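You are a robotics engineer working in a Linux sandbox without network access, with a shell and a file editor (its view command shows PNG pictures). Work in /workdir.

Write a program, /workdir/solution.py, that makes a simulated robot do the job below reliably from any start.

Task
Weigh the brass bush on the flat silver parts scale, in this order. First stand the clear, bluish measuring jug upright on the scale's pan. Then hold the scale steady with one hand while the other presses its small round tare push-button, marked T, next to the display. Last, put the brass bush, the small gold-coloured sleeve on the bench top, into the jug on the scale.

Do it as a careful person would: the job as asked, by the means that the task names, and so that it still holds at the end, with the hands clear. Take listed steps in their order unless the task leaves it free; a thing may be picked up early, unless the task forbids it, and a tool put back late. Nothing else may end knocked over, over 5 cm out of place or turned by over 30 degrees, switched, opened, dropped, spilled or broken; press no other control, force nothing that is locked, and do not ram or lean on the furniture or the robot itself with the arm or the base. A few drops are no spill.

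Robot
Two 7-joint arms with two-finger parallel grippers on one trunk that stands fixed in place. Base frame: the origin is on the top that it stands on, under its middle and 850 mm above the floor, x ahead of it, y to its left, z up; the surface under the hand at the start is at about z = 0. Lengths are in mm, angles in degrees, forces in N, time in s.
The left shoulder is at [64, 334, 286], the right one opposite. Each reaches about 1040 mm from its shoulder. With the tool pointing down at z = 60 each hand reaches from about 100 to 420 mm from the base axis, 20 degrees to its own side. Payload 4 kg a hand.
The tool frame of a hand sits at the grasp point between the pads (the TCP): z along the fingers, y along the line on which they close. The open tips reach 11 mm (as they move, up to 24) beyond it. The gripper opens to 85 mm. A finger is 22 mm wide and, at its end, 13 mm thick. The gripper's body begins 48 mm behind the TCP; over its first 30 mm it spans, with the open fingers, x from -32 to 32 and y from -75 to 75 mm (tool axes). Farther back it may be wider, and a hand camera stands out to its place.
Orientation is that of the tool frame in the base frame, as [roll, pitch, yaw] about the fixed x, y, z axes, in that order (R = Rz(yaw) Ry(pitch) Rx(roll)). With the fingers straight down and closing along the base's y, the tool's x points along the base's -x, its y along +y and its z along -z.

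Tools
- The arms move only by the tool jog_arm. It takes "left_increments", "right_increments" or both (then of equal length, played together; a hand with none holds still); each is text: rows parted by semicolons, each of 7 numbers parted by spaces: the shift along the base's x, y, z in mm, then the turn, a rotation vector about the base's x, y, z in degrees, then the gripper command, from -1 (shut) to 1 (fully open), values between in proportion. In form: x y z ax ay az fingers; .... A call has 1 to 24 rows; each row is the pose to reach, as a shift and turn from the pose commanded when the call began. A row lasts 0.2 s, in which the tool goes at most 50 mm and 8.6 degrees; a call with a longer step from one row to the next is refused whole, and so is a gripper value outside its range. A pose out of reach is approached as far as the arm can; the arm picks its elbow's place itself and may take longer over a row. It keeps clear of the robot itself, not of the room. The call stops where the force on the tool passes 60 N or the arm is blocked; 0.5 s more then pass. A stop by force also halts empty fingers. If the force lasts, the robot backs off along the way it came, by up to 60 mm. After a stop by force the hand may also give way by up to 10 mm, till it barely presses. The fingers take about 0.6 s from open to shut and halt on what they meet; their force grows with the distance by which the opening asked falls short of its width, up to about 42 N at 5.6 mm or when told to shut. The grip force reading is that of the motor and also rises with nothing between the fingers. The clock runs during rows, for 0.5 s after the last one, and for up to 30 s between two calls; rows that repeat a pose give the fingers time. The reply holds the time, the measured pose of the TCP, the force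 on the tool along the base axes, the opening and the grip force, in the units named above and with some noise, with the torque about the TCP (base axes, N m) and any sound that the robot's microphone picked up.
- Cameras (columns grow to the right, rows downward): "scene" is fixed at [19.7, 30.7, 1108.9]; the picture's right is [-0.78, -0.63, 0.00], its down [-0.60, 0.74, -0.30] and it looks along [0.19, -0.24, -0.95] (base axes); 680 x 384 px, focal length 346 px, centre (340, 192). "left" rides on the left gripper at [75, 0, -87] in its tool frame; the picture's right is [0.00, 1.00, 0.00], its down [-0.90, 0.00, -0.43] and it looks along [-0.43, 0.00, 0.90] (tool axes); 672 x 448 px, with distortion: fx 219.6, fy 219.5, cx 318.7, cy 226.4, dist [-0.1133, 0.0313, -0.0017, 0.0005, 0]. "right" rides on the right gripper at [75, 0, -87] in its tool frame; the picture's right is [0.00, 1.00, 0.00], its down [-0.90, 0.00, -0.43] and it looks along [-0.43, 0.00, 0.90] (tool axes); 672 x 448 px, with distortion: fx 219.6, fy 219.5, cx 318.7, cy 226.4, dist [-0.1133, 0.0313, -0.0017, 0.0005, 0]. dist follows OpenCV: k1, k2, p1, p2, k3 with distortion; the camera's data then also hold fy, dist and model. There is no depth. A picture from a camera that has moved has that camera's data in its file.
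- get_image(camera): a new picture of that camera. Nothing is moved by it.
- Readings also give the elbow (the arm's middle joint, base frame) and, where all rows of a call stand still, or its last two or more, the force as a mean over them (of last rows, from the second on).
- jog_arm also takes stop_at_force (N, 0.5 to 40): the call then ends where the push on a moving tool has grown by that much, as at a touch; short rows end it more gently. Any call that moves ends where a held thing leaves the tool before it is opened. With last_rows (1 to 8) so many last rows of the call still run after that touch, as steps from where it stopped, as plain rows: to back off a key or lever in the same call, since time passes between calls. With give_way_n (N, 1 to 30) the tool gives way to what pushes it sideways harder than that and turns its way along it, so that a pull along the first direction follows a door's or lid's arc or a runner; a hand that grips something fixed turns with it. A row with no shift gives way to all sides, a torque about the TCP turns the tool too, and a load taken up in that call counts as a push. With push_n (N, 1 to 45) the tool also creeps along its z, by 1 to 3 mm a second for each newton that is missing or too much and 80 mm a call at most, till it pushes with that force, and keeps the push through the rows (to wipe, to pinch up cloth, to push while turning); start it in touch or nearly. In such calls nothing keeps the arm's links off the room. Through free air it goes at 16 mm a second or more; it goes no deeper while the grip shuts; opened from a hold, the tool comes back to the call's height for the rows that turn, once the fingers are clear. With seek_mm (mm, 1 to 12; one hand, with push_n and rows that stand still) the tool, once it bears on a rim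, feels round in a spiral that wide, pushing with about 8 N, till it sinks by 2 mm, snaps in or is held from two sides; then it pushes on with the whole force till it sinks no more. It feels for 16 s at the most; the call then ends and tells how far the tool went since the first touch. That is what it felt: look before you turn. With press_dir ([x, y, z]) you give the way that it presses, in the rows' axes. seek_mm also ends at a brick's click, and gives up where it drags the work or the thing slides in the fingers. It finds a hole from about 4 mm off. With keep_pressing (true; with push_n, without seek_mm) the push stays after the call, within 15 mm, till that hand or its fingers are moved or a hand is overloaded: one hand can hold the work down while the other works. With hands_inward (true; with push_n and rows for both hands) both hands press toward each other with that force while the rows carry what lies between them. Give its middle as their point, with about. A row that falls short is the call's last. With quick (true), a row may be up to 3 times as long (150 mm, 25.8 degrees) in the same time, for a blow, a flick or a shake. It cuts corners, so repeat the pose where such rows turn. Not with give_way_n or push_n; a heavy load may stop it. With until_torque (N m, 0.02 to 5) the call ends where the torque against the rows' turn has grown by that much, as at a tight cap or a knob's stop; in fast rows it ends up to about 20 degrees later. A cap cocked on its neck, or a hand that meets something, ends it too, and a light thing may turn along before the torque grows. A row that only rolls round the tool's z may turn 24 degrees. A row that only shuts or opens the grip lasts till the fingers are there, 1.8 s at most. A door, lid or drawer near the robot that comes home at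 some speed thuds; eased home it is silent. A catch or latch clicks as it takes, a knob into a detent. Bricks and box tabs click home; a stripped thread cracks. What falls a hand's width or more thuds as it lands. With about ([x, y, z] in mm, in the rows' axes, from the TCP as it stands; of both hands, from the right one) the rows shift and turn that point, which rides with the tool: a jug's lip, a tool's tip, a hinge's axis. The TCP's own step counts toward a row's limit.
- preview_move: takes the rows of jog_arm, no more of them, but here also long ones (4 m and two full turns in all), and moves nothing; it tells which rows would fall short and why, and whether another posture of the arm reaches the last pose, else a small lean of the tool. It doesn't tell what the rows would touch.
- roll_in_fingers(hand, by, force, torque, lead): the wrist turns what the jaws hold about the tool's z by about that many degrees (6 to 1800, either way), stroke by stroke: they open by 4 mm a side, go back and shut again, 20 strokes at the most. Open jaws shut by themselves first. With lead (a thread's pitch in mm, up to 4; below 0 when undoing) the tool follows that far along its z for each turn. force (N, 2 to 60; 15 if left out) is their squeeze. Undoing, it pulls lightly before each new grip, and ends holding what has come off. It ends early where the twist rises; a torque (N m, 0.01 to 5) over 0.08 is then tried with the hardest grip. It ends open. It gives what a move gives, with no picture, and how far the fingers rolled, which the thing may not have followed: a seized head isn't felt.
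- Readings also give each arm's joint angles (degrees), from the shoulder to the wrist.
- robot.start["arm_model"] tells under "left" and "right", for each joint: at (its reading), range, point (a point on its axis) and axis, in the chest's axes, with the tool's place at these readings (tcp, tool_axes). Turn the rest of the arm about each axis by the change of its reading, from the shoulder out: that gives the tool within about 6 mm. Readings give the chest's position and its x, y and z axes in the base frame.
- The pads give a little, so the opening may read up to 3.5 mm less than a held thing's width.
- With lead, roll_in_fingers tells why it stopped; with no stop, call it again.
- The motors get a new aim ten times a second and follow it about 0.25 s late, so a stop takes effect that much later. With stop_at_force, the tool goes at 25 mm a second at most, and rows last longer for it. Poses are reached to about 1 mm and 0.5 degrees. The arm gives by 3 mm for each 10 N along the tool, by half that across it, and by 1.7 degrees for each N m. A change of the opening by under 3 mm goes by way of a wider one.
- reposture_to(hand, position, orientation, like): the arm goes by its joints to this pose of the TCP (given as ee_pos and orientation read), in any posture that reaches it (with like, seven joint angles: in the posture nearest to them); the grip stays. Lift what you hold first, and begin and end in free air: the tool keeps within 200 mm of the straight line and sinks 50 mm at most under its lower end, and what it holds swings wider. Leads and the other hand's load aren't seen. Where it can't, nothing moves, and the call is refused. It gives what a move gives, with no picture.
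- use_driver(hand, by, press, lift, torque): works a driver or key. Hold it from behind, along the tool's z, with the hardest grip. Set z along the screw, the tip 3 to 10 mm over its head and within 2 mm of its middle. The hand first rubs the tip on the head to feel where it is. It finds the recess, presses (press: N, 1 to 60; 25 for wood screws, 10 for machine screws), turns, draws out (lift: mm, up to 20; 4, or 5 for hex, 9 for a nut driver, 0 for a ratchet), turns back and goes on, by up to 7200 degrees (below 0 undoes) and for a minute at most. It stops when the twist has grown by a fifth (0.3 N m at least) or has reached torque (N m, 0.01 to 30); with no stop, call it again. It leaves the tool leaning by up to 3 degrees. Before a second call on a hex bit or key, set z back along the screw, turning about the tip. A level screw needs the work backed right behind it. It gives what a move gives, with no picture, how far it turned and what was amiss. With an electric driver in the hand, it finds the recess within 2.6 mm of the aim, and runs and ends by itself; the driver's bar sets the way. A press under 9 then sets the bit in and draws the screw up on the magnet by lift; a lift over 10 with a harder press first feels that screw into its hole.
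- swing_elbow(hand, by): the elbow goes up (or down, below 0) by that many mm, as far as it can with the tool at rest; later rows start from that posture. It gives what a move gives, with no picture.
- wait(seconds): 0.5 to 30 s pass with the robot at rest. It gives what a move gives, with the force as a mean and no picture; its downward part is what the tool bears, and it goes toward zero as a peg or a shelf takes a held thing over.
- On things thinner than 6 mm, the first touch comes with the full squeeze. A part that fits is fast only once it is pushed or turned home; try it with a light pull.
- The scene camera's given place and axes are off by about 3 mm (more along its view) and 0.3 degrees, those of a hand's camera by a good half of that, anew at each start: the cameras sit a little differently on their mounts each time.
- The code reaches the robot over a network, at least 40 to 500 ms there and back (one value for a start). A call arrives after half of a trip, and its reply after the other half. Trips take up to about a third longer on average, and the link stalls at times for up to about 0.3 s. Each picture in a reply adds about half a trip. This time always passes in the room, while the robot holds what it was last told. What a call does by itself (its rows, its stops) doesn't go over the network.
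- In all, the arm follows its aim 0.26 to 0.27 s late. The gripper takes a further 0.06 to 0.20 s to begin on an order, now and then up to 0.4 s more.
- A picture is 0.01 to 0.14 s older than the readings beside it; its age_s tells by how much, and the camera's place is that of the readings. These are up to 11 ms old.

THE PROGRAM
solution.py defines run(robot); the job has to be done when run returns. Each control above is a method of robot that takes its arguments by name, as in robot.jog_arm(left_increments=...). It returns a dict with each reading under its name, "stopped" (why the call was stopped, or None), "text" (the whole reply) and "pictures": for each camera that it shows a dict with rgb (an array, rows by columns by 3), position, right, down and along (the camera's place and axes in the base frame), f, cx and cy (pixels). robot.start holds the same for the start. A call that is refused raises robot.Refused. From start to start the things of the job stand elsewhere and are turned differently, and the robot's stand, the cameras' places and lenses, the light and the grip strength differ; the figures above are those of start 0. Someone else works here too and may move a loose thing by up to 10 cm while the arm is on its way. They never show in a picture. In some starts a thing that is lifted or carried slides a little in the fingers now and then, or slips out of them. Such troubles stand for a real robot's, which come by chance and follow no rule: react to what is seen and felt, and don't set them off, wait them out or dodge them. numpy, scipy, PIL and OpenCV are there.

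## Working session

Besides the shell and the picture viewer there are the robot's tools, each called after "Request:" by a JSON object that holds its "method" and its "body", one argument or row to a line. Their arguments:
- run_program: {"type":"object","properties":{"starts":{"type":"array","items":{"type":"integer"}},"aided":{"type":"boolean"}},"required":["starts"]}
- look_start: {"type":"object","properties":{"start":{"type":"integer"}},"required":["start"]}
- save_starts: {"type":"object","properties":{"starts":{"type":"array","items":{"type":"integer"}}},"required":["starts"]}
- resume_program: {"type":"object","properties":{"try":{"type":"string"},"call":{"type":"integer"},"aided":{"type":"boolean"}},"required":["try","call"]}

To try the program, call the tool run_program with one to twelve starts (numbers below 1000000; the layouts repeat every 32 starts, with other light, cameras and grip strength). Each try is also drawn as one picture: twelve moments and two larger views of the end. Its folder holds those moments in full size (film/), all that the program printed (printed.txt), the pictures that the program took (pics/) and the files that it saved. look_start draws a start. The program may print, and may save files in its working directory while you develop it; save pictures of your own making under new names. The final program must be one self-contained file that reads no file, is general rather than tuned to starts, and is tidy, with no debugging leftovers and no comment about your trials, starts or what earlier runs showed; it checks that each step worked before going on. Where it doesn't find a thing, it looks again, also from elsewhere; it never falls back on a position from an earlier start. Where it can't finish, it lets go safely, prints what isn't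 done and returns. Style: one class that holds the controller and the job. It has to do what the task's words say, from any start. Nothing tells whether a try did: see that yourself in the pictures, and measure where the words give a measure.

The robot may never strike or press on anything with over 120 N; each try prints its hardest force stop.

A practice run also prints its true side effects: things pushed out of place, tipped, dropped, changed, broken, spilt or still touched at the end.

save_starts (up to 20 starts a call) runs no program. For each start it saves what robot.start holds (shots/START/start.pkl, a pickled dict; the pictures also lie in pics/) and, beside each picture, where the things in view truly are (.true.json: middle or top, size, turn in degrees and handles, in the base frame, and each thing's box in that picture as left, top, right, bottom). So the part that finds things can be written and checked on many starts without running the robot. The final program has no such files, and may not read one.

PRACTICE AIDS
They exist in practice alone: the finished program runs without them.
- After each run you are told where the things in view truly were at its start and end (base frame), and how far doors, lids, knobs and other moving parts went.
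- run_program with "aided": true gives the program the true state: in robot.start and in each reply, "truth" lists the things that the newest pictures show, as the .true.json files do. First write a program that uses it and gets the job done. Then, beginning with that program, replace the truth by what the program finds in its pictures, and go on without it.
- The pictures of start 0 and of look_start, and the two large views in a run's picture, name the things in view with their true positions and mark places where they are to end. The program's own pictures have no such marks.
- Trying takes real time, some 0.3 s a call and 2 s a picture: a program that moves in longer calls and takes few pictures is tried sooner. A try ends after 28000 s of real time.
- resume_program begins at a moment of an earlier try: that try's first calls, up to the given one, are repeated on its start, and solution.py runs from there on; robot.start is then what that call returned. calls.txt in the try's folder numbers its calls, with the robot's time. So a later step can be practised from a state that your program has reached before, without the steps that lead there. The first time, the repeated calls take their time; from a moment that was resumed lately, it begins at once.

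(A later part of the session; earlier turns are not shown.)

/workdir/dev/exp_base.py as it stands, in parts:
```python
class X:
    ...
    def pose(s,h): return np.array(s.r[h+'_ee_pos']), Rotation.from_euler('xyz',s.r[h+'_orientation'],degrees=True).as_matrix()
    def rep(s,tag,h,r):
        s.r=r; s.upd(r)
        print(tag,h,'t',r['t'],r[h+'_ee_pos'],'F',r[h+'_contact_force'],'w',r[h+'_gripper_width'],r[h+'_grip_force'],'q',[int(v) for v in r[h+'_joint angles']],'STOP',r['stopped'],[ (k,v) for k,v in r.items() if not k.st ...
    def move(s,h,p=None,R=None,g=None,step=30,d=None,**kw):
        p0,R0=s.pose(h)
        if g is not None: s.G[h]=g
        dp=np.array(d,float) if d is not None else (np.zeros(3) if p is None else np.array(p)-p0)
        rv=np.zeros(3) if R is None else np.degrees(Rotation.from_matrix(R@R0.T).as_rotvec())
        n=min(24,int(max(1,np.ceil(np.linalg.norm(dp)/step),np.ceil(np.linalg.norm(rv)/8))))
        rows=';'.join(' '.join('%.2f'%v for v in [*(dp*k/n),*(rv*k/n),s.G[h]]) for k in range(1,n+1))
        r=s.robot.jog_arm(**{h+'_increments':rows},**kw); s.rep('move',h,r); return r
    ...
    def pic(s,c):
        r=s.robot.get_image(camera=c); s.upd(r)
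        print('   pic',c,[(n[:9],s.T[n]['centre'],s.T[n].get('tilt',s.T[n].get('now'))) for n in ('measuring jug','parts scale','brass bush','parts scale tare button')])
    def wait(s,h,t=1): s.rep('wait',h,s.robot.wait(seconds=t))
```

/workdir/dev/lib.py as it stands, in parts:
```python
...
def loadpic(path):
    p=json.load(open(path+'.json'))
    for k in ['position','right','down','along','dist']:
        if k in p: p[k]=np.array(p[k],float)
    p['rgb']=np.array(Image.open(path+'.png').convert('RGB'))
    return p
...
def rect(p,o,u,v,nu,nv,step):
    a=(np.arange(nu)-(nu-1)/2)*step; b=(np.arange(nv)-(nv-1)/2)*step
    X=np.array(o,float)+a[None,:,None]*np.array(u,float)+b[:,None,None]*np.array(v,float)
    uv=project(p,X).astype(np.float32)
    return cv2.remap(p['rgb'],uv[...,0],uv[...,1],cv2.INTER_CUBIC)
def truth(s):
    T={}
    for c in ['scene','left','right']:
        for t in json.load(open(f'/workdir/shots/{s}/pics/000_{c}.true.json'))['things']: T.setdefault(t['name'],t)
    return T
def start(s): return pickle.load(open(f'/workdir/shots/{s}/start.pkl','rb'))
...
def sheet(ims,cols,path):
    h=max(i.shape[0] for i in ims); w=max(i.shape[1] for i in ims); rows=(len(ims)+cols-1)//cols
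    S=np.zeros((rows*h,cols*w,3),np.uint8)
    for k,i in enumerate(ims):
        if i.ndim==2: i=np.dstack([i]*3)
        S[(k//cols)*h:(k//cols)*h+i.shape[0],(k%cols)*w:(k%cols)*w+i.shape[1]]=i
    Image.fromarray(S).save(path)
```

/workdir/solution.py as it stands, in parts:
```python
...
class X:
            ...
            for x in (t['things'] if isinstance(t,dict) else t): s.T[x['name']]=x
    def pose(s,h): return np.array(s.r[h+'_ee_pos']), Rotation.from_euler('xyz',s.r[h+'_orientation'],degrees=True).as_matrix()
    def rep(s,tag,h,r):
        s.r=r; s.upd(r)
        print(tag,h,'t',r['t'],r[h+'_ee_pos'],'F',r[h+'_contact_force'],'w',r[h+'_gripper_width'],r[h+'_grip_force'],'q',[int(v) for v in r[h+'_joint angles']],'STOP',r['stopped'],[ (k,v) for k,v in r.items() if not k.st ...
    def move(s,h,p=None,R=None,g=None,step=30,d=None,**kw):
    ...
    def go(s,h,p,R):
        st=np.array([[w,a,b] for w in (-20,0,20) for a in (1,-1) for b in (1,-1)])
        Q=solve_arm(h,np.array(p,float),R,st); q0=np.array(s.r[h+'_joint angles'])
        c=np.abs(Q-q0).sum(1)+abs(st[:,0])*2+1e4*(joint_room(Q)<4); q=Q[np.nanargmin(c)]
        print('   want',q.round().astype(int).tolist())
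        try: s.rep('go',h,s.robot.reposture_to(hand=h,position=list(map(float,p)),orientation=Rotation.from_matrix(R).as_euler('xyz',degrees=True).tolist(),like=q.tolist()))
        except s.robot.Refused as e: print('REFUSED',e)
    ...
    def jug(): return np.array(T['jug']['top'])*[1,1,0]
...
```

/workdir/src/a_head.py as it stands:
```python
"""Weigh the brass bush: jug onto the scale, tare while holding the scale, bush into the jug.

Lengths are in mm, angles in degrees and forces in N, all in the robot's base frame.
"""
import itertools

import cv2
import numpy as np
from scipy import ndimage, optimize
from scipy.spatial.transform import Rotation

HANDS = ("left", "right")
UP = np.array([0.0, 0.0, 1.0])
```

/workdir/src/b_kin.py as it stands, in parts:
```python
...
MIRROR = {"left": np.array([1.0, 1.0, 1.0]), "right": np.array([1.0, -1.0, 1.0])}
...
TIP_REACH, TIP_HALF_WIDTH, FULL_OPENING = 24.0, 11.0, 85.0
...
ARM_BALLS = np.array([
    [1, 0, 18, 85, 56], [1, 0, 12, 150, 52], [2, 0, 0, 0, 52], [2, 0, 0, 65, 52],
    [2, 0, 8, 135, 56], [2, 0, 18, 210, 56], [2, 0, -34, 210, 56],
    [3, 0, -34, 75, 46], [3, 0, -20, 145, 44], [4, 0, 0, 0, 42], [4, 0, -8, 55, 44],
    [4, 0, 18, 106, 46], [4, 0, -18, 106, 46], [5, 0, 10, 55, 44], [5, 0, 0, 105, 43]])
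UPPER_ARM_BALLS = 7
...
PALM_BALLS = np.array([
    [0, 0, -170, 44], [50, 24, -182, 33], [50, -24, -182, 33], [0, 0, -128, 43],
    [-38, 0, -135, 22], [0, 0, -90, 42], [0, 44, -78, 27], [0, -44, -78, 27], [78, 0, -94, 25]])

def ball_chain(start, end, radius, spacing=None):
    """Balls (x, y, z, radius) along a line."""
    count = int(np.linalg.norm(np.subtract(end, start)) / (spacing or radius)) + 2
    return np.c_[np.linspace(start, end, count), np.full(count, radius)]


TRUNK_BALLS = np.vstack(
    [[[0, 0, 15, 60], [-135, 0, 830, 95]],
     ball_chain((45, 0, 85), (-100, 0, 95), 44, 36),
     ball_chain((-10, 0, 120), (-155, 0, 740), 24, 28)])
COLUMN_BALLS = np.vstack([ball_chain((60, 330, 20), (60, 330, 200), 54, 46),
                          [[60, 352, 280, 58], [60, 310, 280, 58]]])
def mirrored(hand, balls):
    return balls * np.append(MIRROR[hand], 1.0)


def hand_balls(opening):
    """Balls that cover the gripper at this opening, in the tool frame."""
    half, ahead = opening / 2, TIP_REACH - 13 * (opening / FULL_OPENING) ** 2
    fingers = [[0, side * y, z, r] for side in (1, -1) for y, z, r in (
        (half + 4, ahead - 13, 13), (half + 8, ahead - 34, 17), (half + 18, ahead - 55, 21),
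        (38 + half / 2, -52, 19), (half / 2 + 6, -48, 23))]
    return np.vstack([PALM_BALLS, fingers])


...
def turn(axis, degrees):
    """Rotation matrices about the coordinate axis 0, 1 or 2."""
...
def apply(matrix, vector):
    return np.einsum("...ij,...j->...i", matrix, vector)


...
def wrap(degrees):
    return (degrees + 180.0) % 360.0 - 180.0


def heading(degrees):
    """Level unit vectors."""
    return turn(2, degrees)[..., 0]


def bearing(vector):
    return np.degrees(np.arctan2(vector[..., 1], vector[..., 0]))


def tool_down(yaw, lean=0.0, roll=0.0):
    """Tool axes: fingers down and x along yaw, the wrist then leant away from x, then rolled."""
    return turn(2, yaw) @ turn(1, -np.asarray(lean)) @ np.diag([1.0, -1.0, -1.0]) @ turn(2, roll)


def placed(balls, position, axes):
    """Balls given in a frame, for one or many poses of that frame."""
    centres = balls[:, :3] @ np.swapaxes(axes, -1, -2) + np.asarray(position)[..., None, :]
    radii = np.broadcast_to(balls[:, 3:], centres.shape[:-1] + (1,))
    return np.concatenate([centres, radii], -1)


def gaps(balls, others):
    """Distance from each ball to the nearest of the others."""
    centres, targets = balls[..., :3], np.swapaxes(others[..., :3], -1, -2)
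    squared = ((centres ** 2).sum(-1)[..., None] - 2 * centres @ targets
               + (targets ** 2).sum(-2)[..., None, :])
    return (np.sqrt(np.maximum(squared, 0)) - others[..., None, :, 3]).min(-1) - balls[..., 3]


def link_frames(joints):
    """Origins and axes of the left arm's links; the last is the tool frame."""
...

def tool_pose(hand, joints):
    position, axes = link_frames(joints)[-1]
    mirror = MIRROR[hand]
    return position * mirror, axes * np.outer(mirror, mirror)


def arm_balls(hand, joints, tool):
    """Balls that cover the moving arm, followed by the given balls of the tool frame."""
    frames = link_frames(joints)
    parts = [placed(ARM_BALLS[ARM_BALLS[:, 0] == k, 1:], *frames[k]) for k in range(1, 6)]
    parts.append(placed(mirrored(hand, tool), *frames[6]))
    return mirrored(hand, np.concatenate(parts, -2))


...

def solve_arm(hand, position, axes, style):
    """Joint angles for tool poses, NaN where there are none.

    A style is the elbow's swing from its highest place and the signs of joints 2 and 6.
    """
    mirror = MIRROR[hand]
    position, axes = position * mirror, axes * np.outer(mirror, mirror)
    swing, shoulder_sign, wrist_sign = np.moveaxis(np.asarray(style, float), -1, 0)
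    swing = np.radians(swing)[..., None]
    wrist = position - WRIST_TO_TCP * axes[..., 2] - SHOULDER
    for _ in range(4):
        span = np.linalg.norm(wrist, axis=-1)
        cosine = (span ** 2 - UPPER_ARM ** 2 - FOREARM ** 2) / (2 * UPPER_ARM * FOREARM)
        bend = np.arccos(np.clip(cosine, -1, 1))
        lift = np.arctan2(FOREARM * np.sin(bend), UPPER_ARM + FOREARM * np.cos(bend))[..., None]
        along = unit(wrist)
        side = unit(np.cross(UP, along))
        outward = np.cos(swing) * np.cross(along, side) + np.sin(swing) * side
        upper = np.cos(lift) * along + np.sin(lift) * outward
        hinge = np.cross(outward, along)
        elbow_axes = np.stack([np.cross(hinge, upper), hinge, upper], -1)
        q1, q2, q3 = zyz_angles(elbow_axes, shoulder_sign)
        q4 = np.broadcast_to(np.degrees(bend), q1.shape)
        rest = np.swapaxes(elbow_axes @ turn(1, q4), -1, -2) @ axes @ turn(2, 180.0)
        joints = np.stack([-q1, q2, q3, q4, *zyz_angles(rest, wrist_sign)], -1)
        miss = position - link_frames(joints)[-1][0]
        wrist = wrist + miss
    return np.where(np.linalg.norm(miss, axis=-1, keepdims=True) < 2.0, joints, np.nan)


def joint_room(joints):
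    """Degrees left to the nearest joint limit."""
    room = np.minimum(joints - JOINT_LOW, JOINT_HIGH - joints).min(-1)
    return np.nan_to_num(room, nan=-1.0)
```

View /workdir/dev/a.png

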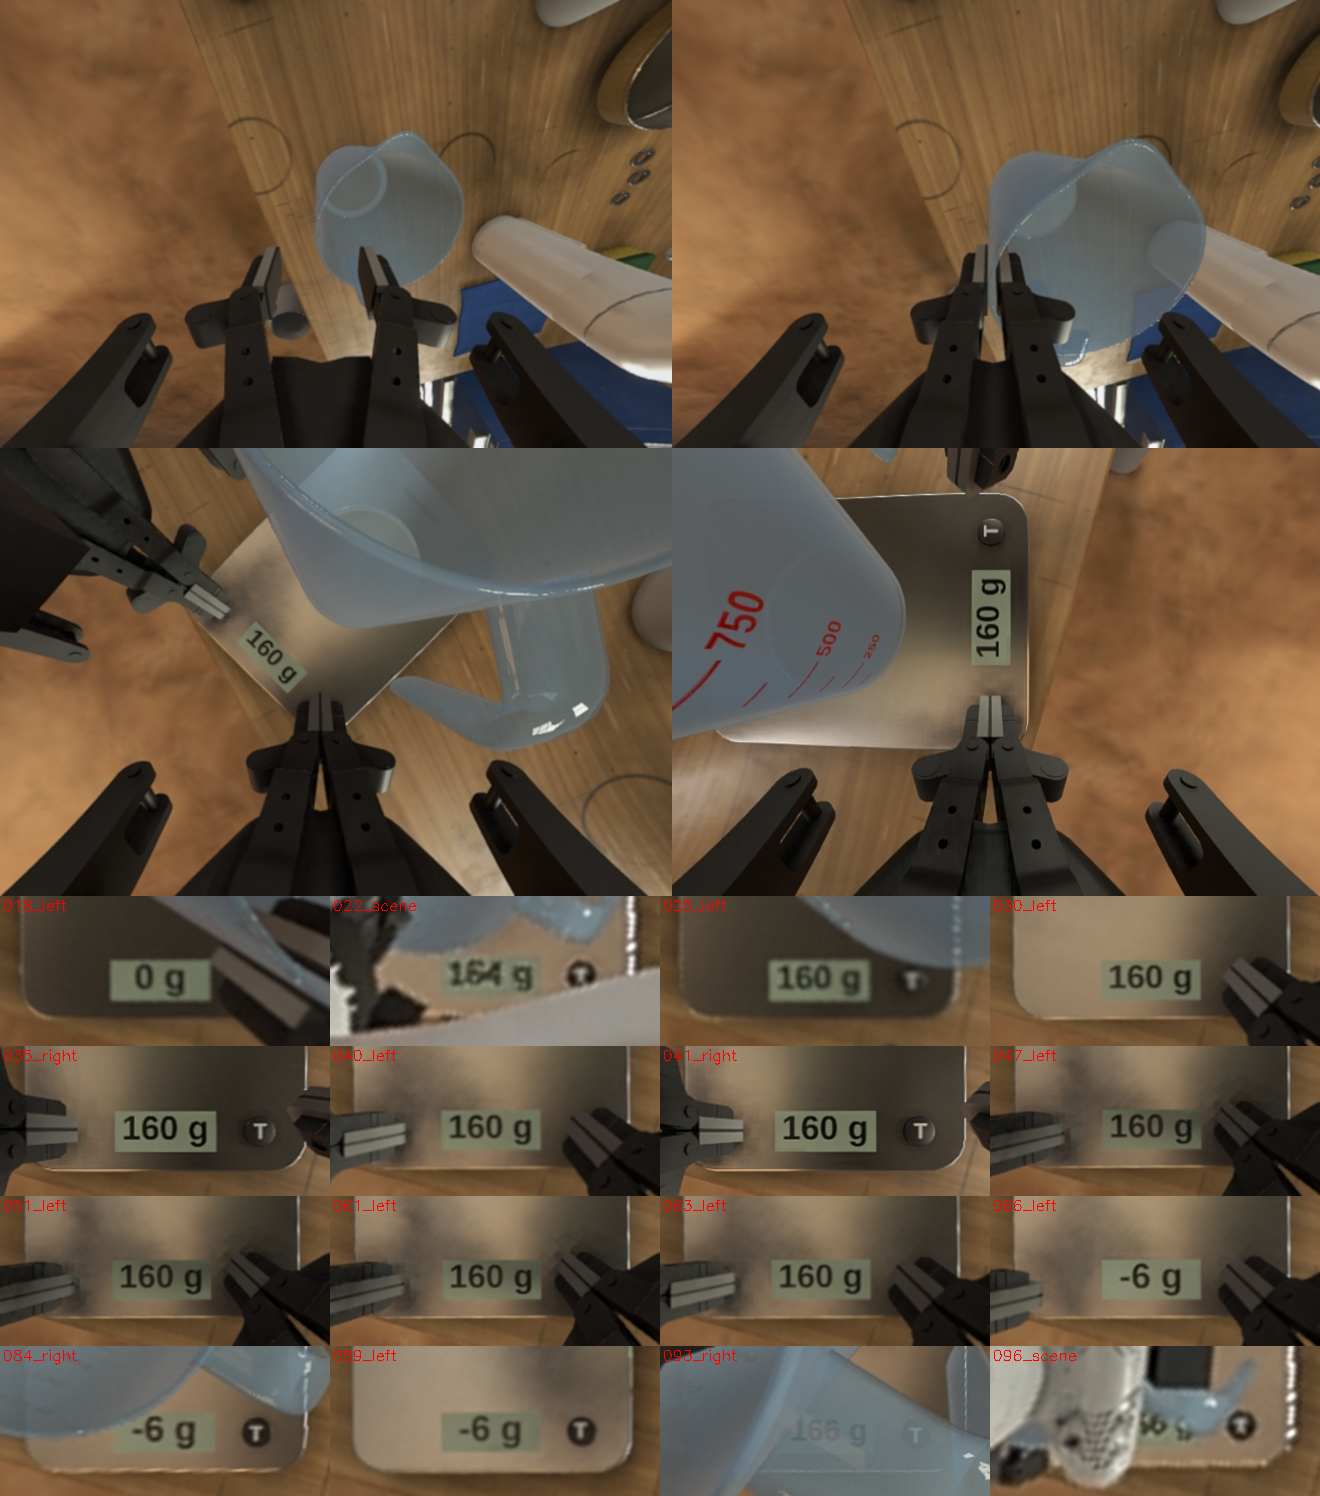

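```bash
cd /workdir; sed -n 28,56p runs/005_start27/calls.txt | tr '\n' ';'
cat > dev/exp3.py <<'E'
def run(robot):
    print('arm_model' in robot.start, list(robot.start['pictures']))
    x=X(robot); x.G={'left':-1,'right':-1}
    def hold():
        x.move('right',d=(0,0,-12),step=2,stop_at_force=3)
        r=robot.jog_arm(right_increments=';'.join(['0 0 0 0 0 0 -1']*6),push_n=8,keep_pressing=True,press_dir=[0,0,-1]); x.rep('hold','right',r)
    x.move('left',d=(0,0,-14),step=1,stop_at_force=5); x.wait('left',0.5); x.pic('left')
    x.move('left',d=(0,0,10),step=1); x.pic('left'); x.wait('left',4); x.pic('left')
    x.move('right',d=(0,0,8),step=0.4); x.pic('left'); x.wait('left',2); x.pic('left')
    hold(); x.wait('left',1); x.pic('left')
    x.move('left',d=(0,0,-14),step=1,stop_at_force=5); x.wait('left',0.5)
    x.move('left',d=(0,0,10),step=1); x.wait('left',1); x.pic('left')
    x.move('right',d=(0,0,30),step=30); x.pic('left'); x.wait('left',2); x.pic('left')
    x.move('left',d=(0,0,-14),step=1,stop_at_force=5); x.wait('left',0.5); x.pic('left')
    x.move('left',d=(0,0,10),step=1); x.pic('left'); x.wait('left',2); x.pic('left')
E
cat src/a_head.py src/b_kin.py dev/exp_base.py dev/exp3.py > solution.py
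```

```text
28 64.0 s jog_arm;29 64.1 s get_image;30 67.4 s jog_arm;31 69.2 s jog_arm;32 70.8 s wait;33 70.9 s get_image;34 71.1 s get_image;35 71.2 s get_image;36 72.3 s jog_arm;37 77.0 s jog_arm;38 78.6 s wait;39 78.7 s get_image;40 80.8 s jog_arm;41 82.4 s wait;42 82.5 s get_image;43 84.0 s jog_arm;44 85.6 s wait;45 85.7 s get_image;46 87.3 s jog_arm;47 88.9 s wait;48 89.0 s get_image;49 90.6 s jog_arm;50 92.2 s wait;51 92.3 s get_image;52 93.2 s jog_arm;53 93.2 s get_image;54 94.1 s jog_arm;55 94.2 s get_image;56 96.0 s jog_arm;
```

Request:
{"method": "resume_program", "body": {
  "try": "005_start27",
  "call": 36,
  "aided": true
}}

```text
start 27: the program ran to its end; ended at 119 s after 31 calls; force stops 0; side effects: none; picture: runs/006_start27/film.png
truly, at the start (base frame, mm): measuring jug middle [292.0, 178.0, 73.0], turned 75.0 degrees; parts scale pan top [266.0, -170.0, 18.0], turned 106.0 degrees; parts scale middle [283.0, -165.0, 9.0], turned 106.0 degrees; parts scale tare button middle [350.0, -88.0, 19.0], slid to -0.0 (shut 0.0, open 2.0); brass bush middle [200.0, -483.0, 16.0], turned -177.0 degrees; jug top [288.0, 164.0, 4.0], turned 75.0 degrees
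truly, at the end (base frame, mm): measuring jug middle [270.0, -155.0, 91.0], turned 75.0 degrees; parts scale pan top [266.0, -170.0, 18.0], turned 106.0 degrees; parts scale middle [283.0, -165.0, 9.0], turned 106.0 degrees; parts scale tare button middle [350.0, -88.0, 19.0], slid to -0.0 (shut 0.0, open 2.0); brass bush middle [200.0, -483.0, 16.0], turned -177.0 degrees; jug top [266.0, -169.0, 22.0], turned 75.0 degrees
truly, parts that move: parts scale tare button slides from 0 (shut) to 2 (open) mm: -0 at the start, -0 to 1.5 on the way, -0 at the end; right bench drawer slides from 0 (shut) to 380 (open) mm: 0 at the start, 0 to 0 on the way, 0 at the end; left bench drawer slides from 0 (shut) to 380 (open) mm: 0 at the start, 0 to 0 on the way, 0 at the end
 the row's line, as far along as the tool got")]
wait left t 100.9 [349.5, -91.4, 45.0] F [0.3, -0.1, 2.2] w 0.0 21.8 q [38, 44, -8, 100, -25, 33, 95] STOP None []
move left t 103.5 [349.3, -91.0, 54.9] F [0.2, -0.2, -0.4] w 0.0 25.4 q [38, 42, -7, 100, -24, 34, 95] STOP None []
wait left t 105.2 [349.1, -90.9, 54.7] F [-0.2, -0.4, -0.6] w 0.0 25.2 q [38, 42, -7, 100, -24, 34, 95] STOP None []
   pic left [('measuring', [270.0, -155.0, 90.0], 0), ('parts sca', [283.0, -165.0, 9.0], 0), ('brass bus', [200.0, -483.0, 16.0], 0), ('parts sca', [350.0, -88.0, 19.0], -0.0)]
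move right t 106.1 [383.0, -204.1, 71.3] F [0.6, 0.1, 0.3] w 0.0 26.0 q [148, -39, 139, 123, 1, 29, 102] STOP None []
   pic left [('measuring', [270.0, -155.0, 91.0], 0), ('parts sca', [283.0, -165.0, 9.0], 0), ('brass bus', [200.0, -483.0, 16.0], 0), ('parts sca', [350.0, -88.0, 19.0], -0.0)]
wait left t 108.9 [349.1, -90.9, 54.7] F [0.2, 0.3, -0.7] w 0.0 25.8 q [38, 42, -7, 100, -24, 34, 95] STOP None []
   pic left [('measuring', [270.0, -155.0, 91.0], 0), ('parts sca', [283.0, -165.0, 9.0], 0), ('brass bus', [200.0, -483.0, 16.0], 0), ('parts sca', [350.0, -88.0, 19.0], -0.0)]
move left t 112.3 [349.3, -91.3, 44.9] F [0.8, 0.2, 1.6] w 0.0 21.8 q [38, 44, -8, 100, -24, 33, 95] STOP stopped in row 14 (left hand): the force on the tool changed by as much as was asked; the commanded pose now lies on the row's line, as far along as the tool got [('heard', 'click'), ('stopped in row 14 (left hand)', "the force on the tool changed by as much as was asked; the commanded pose now lies on the row's line, as far along as the tool got")]
wait left t 113.4 [349.4, -91.3, 44.9] F [0.3, -0.6, 2.1] w 0.0 22.2 q [38, 44, -8, 100, -25, 33, 95] STOP None []
   pic left [('measuring', [270.0, -155.0, 91.0], 0), ('parts sca', [283.0, -165.0, 9.0], 0), ('brass bus', [200.0, -483.0, 16.0], 0), ('parts sca', [350.0, -88.0, 18.0], 1.5)]
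move left t 116.2 [349.6, -90.9, 55.4] F [-0.6, -0.3, 0.3] w 0.0 25.1 q [38, 42, -8, 100, -24, 34, 94] STOP None []
   pic left [('measuring', [270.0, -155.0, 91.0], 0), ('parts sca', [283.0, -165.0, 9.0], 0), ('brass bus', [200.0, -483.0, 16.0], 0), ('parts sca', [350.0, -88.0, 19.0], -0.0)]
wait left t 118.9 [349.5, -90.9, 55.2] F [0.1, 0.4, 0.2] w 0.0 25.5 q [38, 42, -8, 100, -24, 34, 94] STOP None []
   pic left [('measuring', [270.0, -155.0, 91.0], 0), ('parts sca', [283.0, -165.0, 9.0], 0), ('brass bus', [200.0, -483.0, 16.0], 0), ('parts sca', [350.0, -88.0, 19.0], -0.0)]
```

```bash
cd /workdir; head -1 runs/006_start27/printed.txt; grep -o "^[a-z]* [a-z]* t [0-9.]*\|'heard', '[a-z ,]*'" runs/006_start27/printed.txt | tr '\n' ';'; echo; grep -c heard runs/005_start27/printed.txt; python3 - <<'E'
import sys,glob; sys.path.insert(0,'/workdir/dev')
from lib import *
R='/workdir/runs/006_start27/pics/'
def ax(y): y=np.radians(y); return np.array([np.cos(y),np.sin(y),0]),np.array([-np.sin(y),np.cos(y),0])
u,v=ax(106); C=np.array([283,-165,18])
ims=[]
for f in sorted(glob.glob(R+'*left.png'))[-12:]:
    n=f.split('/')[-1][:-4]
    im=rect(loadpic(R+n),C-80*v,u,-v,250,100,0.8); cv2.putText(im,n,(2,14),0,0.5,(255,0,0),1); ims.append(im)
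sheet(ims,4,'dev/a.png')
E
```

```text
True []
move left t 75.2;'heard', 'click';wait left t 76.2;move left t 79.0;wait left t 83.8;move right t 88.5;wait left t 91.2;move right t 92.9;hold right t 94.7;wait left t 96.3;move left t 99.8;'heard', 'click';wait left t 100.9;move left t 103.5;wait left t 105.2;move right t 106.1;wait left t 108.9;move left t 112.3;'heard', 'click';wait left t 113.4;move left t 116.2;wait left t 118.9;
1
```

View /workdir/dev/a.png

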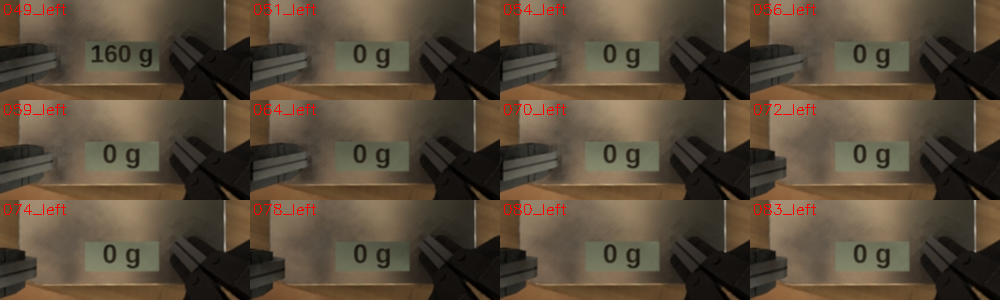

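```bash
cd /workdir; python3 - <<'E'
s=open('src/b_kin.py').read()
a=s.index('def tool_down('); b=s.index('def placed(')
s=s[:a]+'''def make_pose(position, yaw, tilt=0.0, lean=0.0):
    """Tool poses as x, y, z, yaw, tilt, lean.

    The fingers point down with the hand's camera toward yaw; lean swings them toward that
    side, tilt swings them along the line on which they close.
    """
    position = np.asarray(position, float)
    return np.stack(np.broadcast_arrays(*np.moveaxis(position, -1, 0), yaw, tilt, lean), -1)


def pose_axes(pose):
    return (turn(2, pose[..., 3]) @ turn(0, pose[..., 4]) @ turn(1, -pose[..., 5])
            @ np.diag([1.0, -1.0, -1.0]))


def pose_from(position, axes):
    yaw, tilt, lean = Rotation.from_matrix(axes * [1, -1, -1]).as_euler("ZXY", degrees=True).T
    return make_pose(position, yaw, tilt, -lean)


def raised(pose, height):
    return pose + np.multiply.outer(height, [0, 0, 1.0, 0, 0, 0])


'''+s[b:]
s=s.replace('''def tool_pose(hand, joints):
    position, axes = link_frames(joints)[-1]
    mirror = MIRROR[hand]
    return position * mirror, axes * np.outer(mirror, mirror)
''','''def mirrored_frame(hand, position, axes):
    return position * MIRROR[hand], axes * np.outer(MIRROR[hand], MIRROR[hand])


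def tool_frame(hand, joints):
    return mirrored_frame(hand, *link_frames(joints)[-1])
''')
s=s.replace('''def solve_arm(hand, position, axes, style):''','def solve_arm(hand, pose, style):')
s=s.replace('''    mirror = MIRROR[hand]
    position, axes = position * mirror, axes * np.outer(mirror, mirror)
    swing''','''    position, axes = mirrored_frame(hand, pose[..., :3], pose_axes(pose))
    swing''')
s=s.replace("for _ in range(4):\n        span","for _ in range(3):\n        span").replace("keepdims=True) < 2.0, joints","keepdims=True) < 4.0, joints")
s=s.replace('''def joint_room(''','''def nudge_arm(hand, pose, joints):
    """Joint angles for tool poses, found near the given ones; NaN where there are none."""
    position, axes = mirrored_frame(hand, pose[..., :3], pose_axes(pose))
    for _ in range(7):
        frames = link_frames(joints)
        tcp, facing = frames[-1]
        spins = [frame[..., 1 if k % 2 else 2] * (1 if k else -1)
                 for k, (_, frame) in enumerate(frames)]
        jacobian = np.stack([np.concatenate([np.cross(spin, tcp - origin), 300 * spin], -1)
                             for spin, (origin, _) in zip(spins, frames)], -1)
        miss = np.concatenate([position - tcp, 150 * np.cross(facing, axes, axis=-2).sum(-1)], -1)
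        transposed = np.swapaxes(jacobian, -1, -2)
        step = transposed @ np.linalg.solve(jacobian @ transposed + 100 * np.eye(6), miss[..., None])
        joints = joints + np.clip(np.degrees(step[..., 0]), -20, 20)
    return np.where(np.linalg.norm(miss, axis=-1, keepdims=True) < 2.0, joints, np.nan)


def joint_path(corners, step=3.0):
    """Closely spaced postures on straight lines through the given ones."""
    return np.vstack([np.linspace(a, b, int(np.abs(b - a).max() / step) + 2)
                      for a, b in zip(corners[:-1], corners[1:])])


def combinations(*values):
    """All combinations of the given values, as one array for each."""
    return np.array(list(itertools.product(*values)), float).T


def joint_room(''')
s=s.replace('''    half, ahead = opening / 2, TIP_REACH - 13 * (opening / FULL_OPENING) ** 2
''','''    half, ahead = opening / 2, TIP_REACH - 13 * (opening / FULL_OPENING) ** 3
''')
s=s.replace('''

def ball_chain(''','''BODY_BALLS = len(ARM_BALLS) + len(PALM_BALLS)

ARM_STYLES = np.array(list(itertools.product((0, -15, 15, -35, 35), (1, -1), (1, -1))))
PARKED = {"left": np.array([-25.0, 0, 0, 90, 0, 90, -155]),
          "right": np.array([-25.0, 0, 0, 90, 0, 90, -155])}


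def ball_chain(''',1)
open('src/b_kin.py','w').write(s)
E
python3 - <<'E'
import sys; sys.path.insert(0,'/workdir/dev')
from lib import *
for s in range(0,40,2):
    d=start(s); print(s,[int(v) for v in d['left_joint angles']],[int(v) for v in d['right_joint angles']])
E
```

```text
0 [46, 37, 2, 39, -1, 102, 134] [0, 3, 27, 85, -1, 91, -152]
2 [40, 32, -3, 52, 2, 95, 137] [5, 10, 38, 84, -6, 87, -146]
4 [37, 7, 1, 76, 0, 95, 144] [-37, 20, -79, 81, 20, 93, 139]
6 [15, 15, 54, 77, -12, 93, -142] [53, 27, 1, 65, 0, 87, 128]
8 [36, 35, -15, 41, 9, 104, 132] [-62, 4, 29, 91, -2, 84, -87]
10 [112, -34, 75, 92, 33, 96, 144] [46, 20, 0, 75, 0, 83, 133]
12 [-19, -2, -1, 84, 0, 97, -161] [48, 22, 1, 69, 0, 88, 132]
14 [21, 27, -27, 61, 12, 93, 134] [110, -28, 66, 94, 26, 97, 135]
16 [22, 40, -50, 50, 30, 100, 120] [-64, 5, 28, 77, -2, 97, -87]
18 [24, 2, -7, 77, 0, 100, 148] [-41, 22, -85, 83, 22, 94, 138]
20 [54, 27, 4, 52, -2, 99, 129] [101, -34, 52, 95, 27, 105, 133]
22 [51, 37, 12, 48, -7, 94, 138] [-18, 0, -3, 85, 0, 94, -164]
24 [11, 5, -25, 83, 2, 91, 144] [16, 2, -15, 84, 0, 93, 148]
26 [-3, 13, -32, 84, 7, 84, 150] [30, 2, 0, 77, 0, 100, 149]
28 [-7, 6, 29, 87, -3, 87, -143] [51, 28, 1, 43, 0, 108, 129]
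30 [35, 30, -10, 51, 5, 97, 136] [-65, 4, 26, 82, -2, 93, -88]
32 [54, 28, 6, 43, -3, 108, 130] [-5, 4, 29, 88, -2, 87, -145]
34 [44, 23, -6, 49, 2, 107, 130] [22, 12, 57, 84, -10, 89, -145]
36 [14, 8, -25, 88, 3, 83, 140] [9, 3, -24, 86, 1, 90, 146]
38 [-5, 14, 26, 77, -6, 89, -148] [51, 28, 1, 41, 0, 110, 129]
```

```bash
cd /workdir; python3 - <<'E'
s=open('src/b_kin.py').read()
s=s.replace('''PARKED = {"left": np.array([-25.0, 0, 0, 90, 0, 90, -155]),
          "right": np.array([-25.0, 0, 0, 90, 0, 90, -155])}
''','''PARKED = np.array([-25.0, 0, 0, 90, 0, 90, 0])
''')
open('src/b_kin.py','w').write(s)
E
cat > src/c_things.py <<'E'


# ---------------------------------------------------------------- the things of the job
# A thing's place is x, y, z of the middle of its foot and its yaw.
SCALE_HALF, SCALE_CORNER, SCALE_TOP = np.array([85.0, 110.0]), 18.0, 18.0
PAN = np.array([0.0, 18.0, SCALE_TOP])
BUTTON, BUTTON_RADIUS = np.array([54.7, -86.2, 21.0]), 9.0
DISPLAY, DISPLAY_HALF = np.array([0.0, -86.0, SCALE_TOP]), np.array([30.0, 12.0])
HOLD_SPOTS = np.array([[-62, -86, SCALE_TOP], [-60, 97, SCALE_TOP], [60, 97, SCALE_TOP]])

# The jug's yaw points along its handle; the spout is opposite.
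JUG_HEIGHT, JUG_RIM, JUG_FOOT, JUG_SPOUT = 145.0, 60.0, 49.0, 72.0
JUG_SLOPE = np.degrees(np.arctan((JUG_RIM - JUG_FOOT) / JUG_HEIGHT))
JUG_BALLS = np.array(
    [[*(JUG_FOOT + z / 13 - 25) * heading(angle)[:2], z, 29]
     for z in (22, 70, 120) for angle in range(0, 360, 60)]
    + [[-52, 0, 130, 22], [80, 0, 118, 22], [93, 0, 85, 18], [93, 0, 50, 18]])

BUSH_HEIGHT, BUSH_BORE, BUSH_SLEEVE, BUSH_FLANGE = 32.0, 10.0, 15.0, 20.0

# Upright cylinders that enclose a thing: x, y, top and radius in its own frame.
POSTS = {"jug": np.array([[0, 0, JUG_HEIGHT, 61], [74, 0, 134, 13], [92, 0, 132, 13],
                          [-58, 0, JUG_HEIGHT, 15]]),
         "bush": np.array([[0, 0, BUSH_HEIGHT, BUSH_FLANGE]])}

CLUTTER_TOP = 290.0
GRID_STEP, GRID_ORIGIN, GRID_SHAPE = 20.0, np.array([-500.0, -1100.0, 30.0]), (76, 111, 13)


def on_thing(place, offset):
    """Base-frame points from points in a thing's own frame."""
    return place[..., :3] + apply(turn(2, place[..., 3]), np.asarray(offset, float))


def within_thing(place, point):
    """Points in a thing's own frame from base-frame points."""
    return (point - place[:3]) @ turn(2, place[3])


def apart(a, b):
    """Level distance between places or points."""
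    return np.linalg.norm(a[..., :2] - b[..., :2], axis=-1)


def post_gaps(balls, posts):
    """Distance from each ball to the nearest upright cylinder."""
    aside = apart(balls[..., None, :], posts) - posts[:, 3]
    above = balls[..., None, 2] - posts[:, 2]
    return np.hypot(np.maximum(aside, 0), np.maximum(above, 0)).min(-1) - balls[..., 3]


def pinch_pose(jug, grasp):
    """Tool poses that pinch the jug's wall; a grasp is angle from the handle, side and lean."""
    angle, side, lean = grasp
    outward = jug[..., 3] + angle
    position = jug[..., :3] + (JUG_RIM - 2.5) * heading(outward) + (JUG_HEIGHT - 6) * UP
    return make_pose(position, outward + 90 * side, JUG_SLOPE * side, lean)


def touch_pose(point, yaw, lean):
    """Tool poses that put the lowest edge of the shut fingertips on a point."""
    pose = make_pose(point, yaw, 0.0, lean)
    edge = np.stack(np.broadcast_arrays(-TIP_HALF_WIDTH * np.sign(lean), 0.0, TIP_REACH), -1)
    pose[..., :3] -= apply(pose_axes(pose), edge)
    return pose


def shortfall(value, enough):
    """0 where a value is large enough, rising to 1 as it falls to zero."""
    return np.maximum(1 - value / enough, 0) ** 2
E
cat > src/e_job.py <<'E'


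# ---------------------------------------------------------------- the controller and the job
class BushWeigher:
    """Looks, plans and moves both arms; a step that goes wrong raises RuntimeError."""

    ATTEMPTS = 6
    HOLD_FORCE = 10.0
    PINCH_OPENING, BUSH_OPENING = 48.0, 62.0
    JUG_HOVER, JUG_CARRY, BUSH_HOVER, TOUCH_HOVER = 66.0, 52.0, 60.0, 32.0
    BUSH_GRIP_HEIGHT, BUSH_DEPTH = 36.0, 27.0

    def __init__(self, robot):
        self.robot = robot
        self.state = robot.start
        self.opening = {hand: FULL_OPENING for hand in HANDS}
        self.places = {}
        self.load = {hand: None for hand in HANDS}
        self.failed_postures = {hand: [] for hand in HANDS}
        self.random = np.random.default_rng(0)
        self.unseen = np.ones(GRID_SHAPE, bool)
        self.clutter_distance = None

    # ------------------------------------------------------------ readings
    @staticmethod
    def other(hand):
        return HANDS[hand == "left"]

    def joints(self, hand):
        return np.array(self.state[f"{hand}_joint angles"], float)

    def pose(self, hand):
        axes = Rotation.from_euler("xyz", self.state[f"{hand}_orientation"], degrees=True)
        return pose_from(self.state[f"{hand}_ee_pos"], axes.as_matrix())

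    def width(self, hand):
        return self.state[f"{hand}_gripper_width"]

    def tool(self, hand):
        """Balls that cover the gripper and what it holds, in the tool frame."""
        balls = hand_balls(self.width(hand))
        return balls if self.load[hand] is None else np.vstack([balls, self.load[hand]["balls"]])

    def arm(self, hand):
        return arm_balls(hand, self.joints(hand), self.tool(hand))

    # ------------------------------------------------------------ moving
    def jog(self, hand, rows, **options):
        """Play rows of shift and turn; returns why the call stopped, if it did."""
        command = 2 * self.opening[hand] / FULL_OPENING - 1
        text = ";".join(" ".join(f"{value:.3f}" for value in (*row, command)) for row in rows)
        self.state = self.robot.jog_arm(**{f"{hand}_increments": text}, **options)
        return self.state["stopped"]

    def shift(self, hand, target, speed=120.0, **options):
        """Move the tool in a straight line; returns why it stopped, if it did."""
        here = self.pose(hand)
        spin = Rotation.from_matrix(pose_axes(target) @ pose_axes(here).T).as_rotvec(degrees=True)
        move = np.concatenate([target[:3] - here[:3], spin])
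        count = max(np.linalg.norm(move[:3]) / (0.2 * speed), np.linalg.norm(spin) / 5)
        count = min(int(count) + 1, 24)
        stopped = self.jog(hand, np.linspace(0, move, count + 1)[1:], **options)
        if not stopped and np.linalg.norm(self.pose(hand)[:3] - target[:3]) > 6:
            self.failed_postures[hand].append(self.joints(hand))
            raise RuntimeError(f"the {hand} hand fell short of its aim")
        return stopped

    def rise(self, hand, height, speed=120.0):
        return self.shift(hand, raised(self.pose(hand), height), speed)

    def set_opening(self, hand, opening):
        if opening != self.opening[hand]:
            self.opening[hand] = opening
            self.jog(hand, np.zeros((1, 6)))

    def wait(self, seconds):
        self.state = self.robot.wait(seconds=seconds)

    def follow(self, hand, corners):
        """Go through these postures, in steps short enough to stay on the planned path."""
        for corner in corners:
            start = self.joints(hand)
            count = int(np.abs(corner - start)[:6].max() / 55) + 1
            for joints in np.linspace(start, corner, count + 1)[1:]:
                position, axes = tool_frame(hand, joints)
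                orientation = Rotation.from_matrix(axes).as_euler("xyz", degrees=True)
                try:
                    self.state = self.robot.reposture_to(
                        hand=hand, position=position.tolist(), orientation=orientation.tolist(),
                        like=joints.tolist())
                except self.robot.Refused:
                    self.failed_postures[hand].append(joints)
                    raise
                self.check_load(hand)
                if self.state["stopped"]:
                    raise RuntimeError(f"the {hand} arm was stopped: {self.state['stopped']}")

    def travel(self, hand, goal):
        if np.abs(goal - self.joints(hand)).max() > 1.5:
            self.follow(hand, self.route(hand, self.joints(hand), goal))

    def park(self, hand):
        """Raise the hand on its own side, out of the other arm's way."""
        if np.abs(self.joints(hand) - PARKED)[:6].max() > 8:
            self.travel(hand, np.append(PARKED[:6], np.clip(self.joints(hand)[6], -150, 150)))

    # ------------------------------------------------------------ planning
    def clearance(self, hand, balls, partner, touching=None):
        """Least gap from an arm's balls to the robot, the bench and the known things.

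        The fingers may meet the thing named by touching.
        """
        fixed = [TRUNK_BALLS, mirrored(self.other(hand), COLUMN_BALLS)]
        gap = gaps(balls, np.vstack(fixed + ([] if partner is None else [partner]))).min(-1)
        lower, upper = balls[..., UPPER_ARM_BALLS + 3:, :], balls[..., :UPPER_ARM_BALLS, :]
        gap = np.minimum(gap, gaps(lower, mirrored(hand, COLUMN_BALLS)).min(-1))
        gap = np.minimum(gap, gaps(lower, upper).min(-1))
        body = balls[..., :BODY_BALLS, :]
        gap = np.minimum(gap, (body[..., 2] - body[..., 3]).min(-1) - SCALE_TOP)
        for name in POSTS.keys() & self.places.keys():
            posts = np.c_[on_thing(self.places[name], POSTS[name][:, :3]), POSTS[name][:, 3]]
            gap = np.minimum(gap, post_gaps(body if name == touching else balls, posts).min(-1))
        return gap

    def clutter_cost(self, balls):
        """How near the balls come to space that no picture has shown to be empty."""
        cells = np.moveaxis((balls[..., :3] - GRID_ORIGIN) / GRID_STEP, -1, 0)
        gap = ndimage.map_coordinates(self.clutter_distance, cells, order=1, mode="nearest")
        return 12 * shortfall(np.maximum(gap - balls[..., 3], -25), 25).max(-1)

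    def posture_cost(self, hand, joints, tool, partner, touching=None):
        """How cramped postures are; infinite for those that cannot be used."""
        cost = np.full(joints.shape[:-1], np.inf)
        usable = joint_room(joints) > 2.5
        parts = [np.zeros(0)]
        for start in range(0, usable.sum(), 1000):
            chunk = joints[usable][start:start + 1000]
            balls = arm_balls(hand, chunk, tool)
            gap = self.clearance(hand, balls, partner, touching)
            part = (40 * shortfall(joint_room(chunk), 18) + 10 * shortfall(abs(chunk[:, 5]), 20)
                    + 50 * shortfall(gap, 40) + self.clutter_cost(balls))
            for failed in self.failed_postures[hand]:
                part += 80 * shortfall(np.abs(chunk - failed).max(-1), 40)
            parts.append(np.where(gap > 3, part, np.inf))
        cost[usable] = np.concatenate(parts)
        return cost

    def rate_poses(self, hand, poses, hover, tool, partner, touching=None, start=None):
        """Cost of coming down onto each pose from above, and the postures above and on it."""
        joints = solve_arm(hand, raised(poses, hover)[:, None], ARM_STYLES)
        natural = (joint_room(joints) > 2.5) & (np.abs(joints[..., [2, 4]]).max(-1) < 115)
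        index, style = np.nonzero(natural)
        above = joints[index, style]
        pairs = np.stack([above, nudge_arm(hand, poses[index], above)], 1)
        cost = self.posture_cost(hand, pairs, tool, partner, touching).max(-1)
        cost += 0.1 * np.abs(ARM_STYLES[style, 0]) + 0.05 * np.abs(above[:, [2, 4]]).sum(-1)
        if start is not None:
            cost += 0.04 * np.abs(above - start).max(-1)
        best_cost, best = np.full(len(poses), np.inf), np.zeros((len(poses), 2, 7))
        for k in np.argsort(-cost):
            best_cost[index[k]], best[index[k]] = cost[k], pairs[k]
        return best_cost, best

    def parked_partner(self, hand):
        return arm_balls(self.other(hand), PARKED, hand_balls(FULL_OPENING))

    def route(self, hand, start, goal):
        """Postures that lead from start to goal: up, across above all clutter, and down."""
        tool, partner = self.tool(hand), self.arm(self.other(hand))

        def lowest(joints):
            balls = arm_balls(hand, joints, tool)[..., UPPER_ARM_BALLS - 2:, :]
            return (balls[..., 2] - balls[..., 3]).min(-1)

        def gap(joints):
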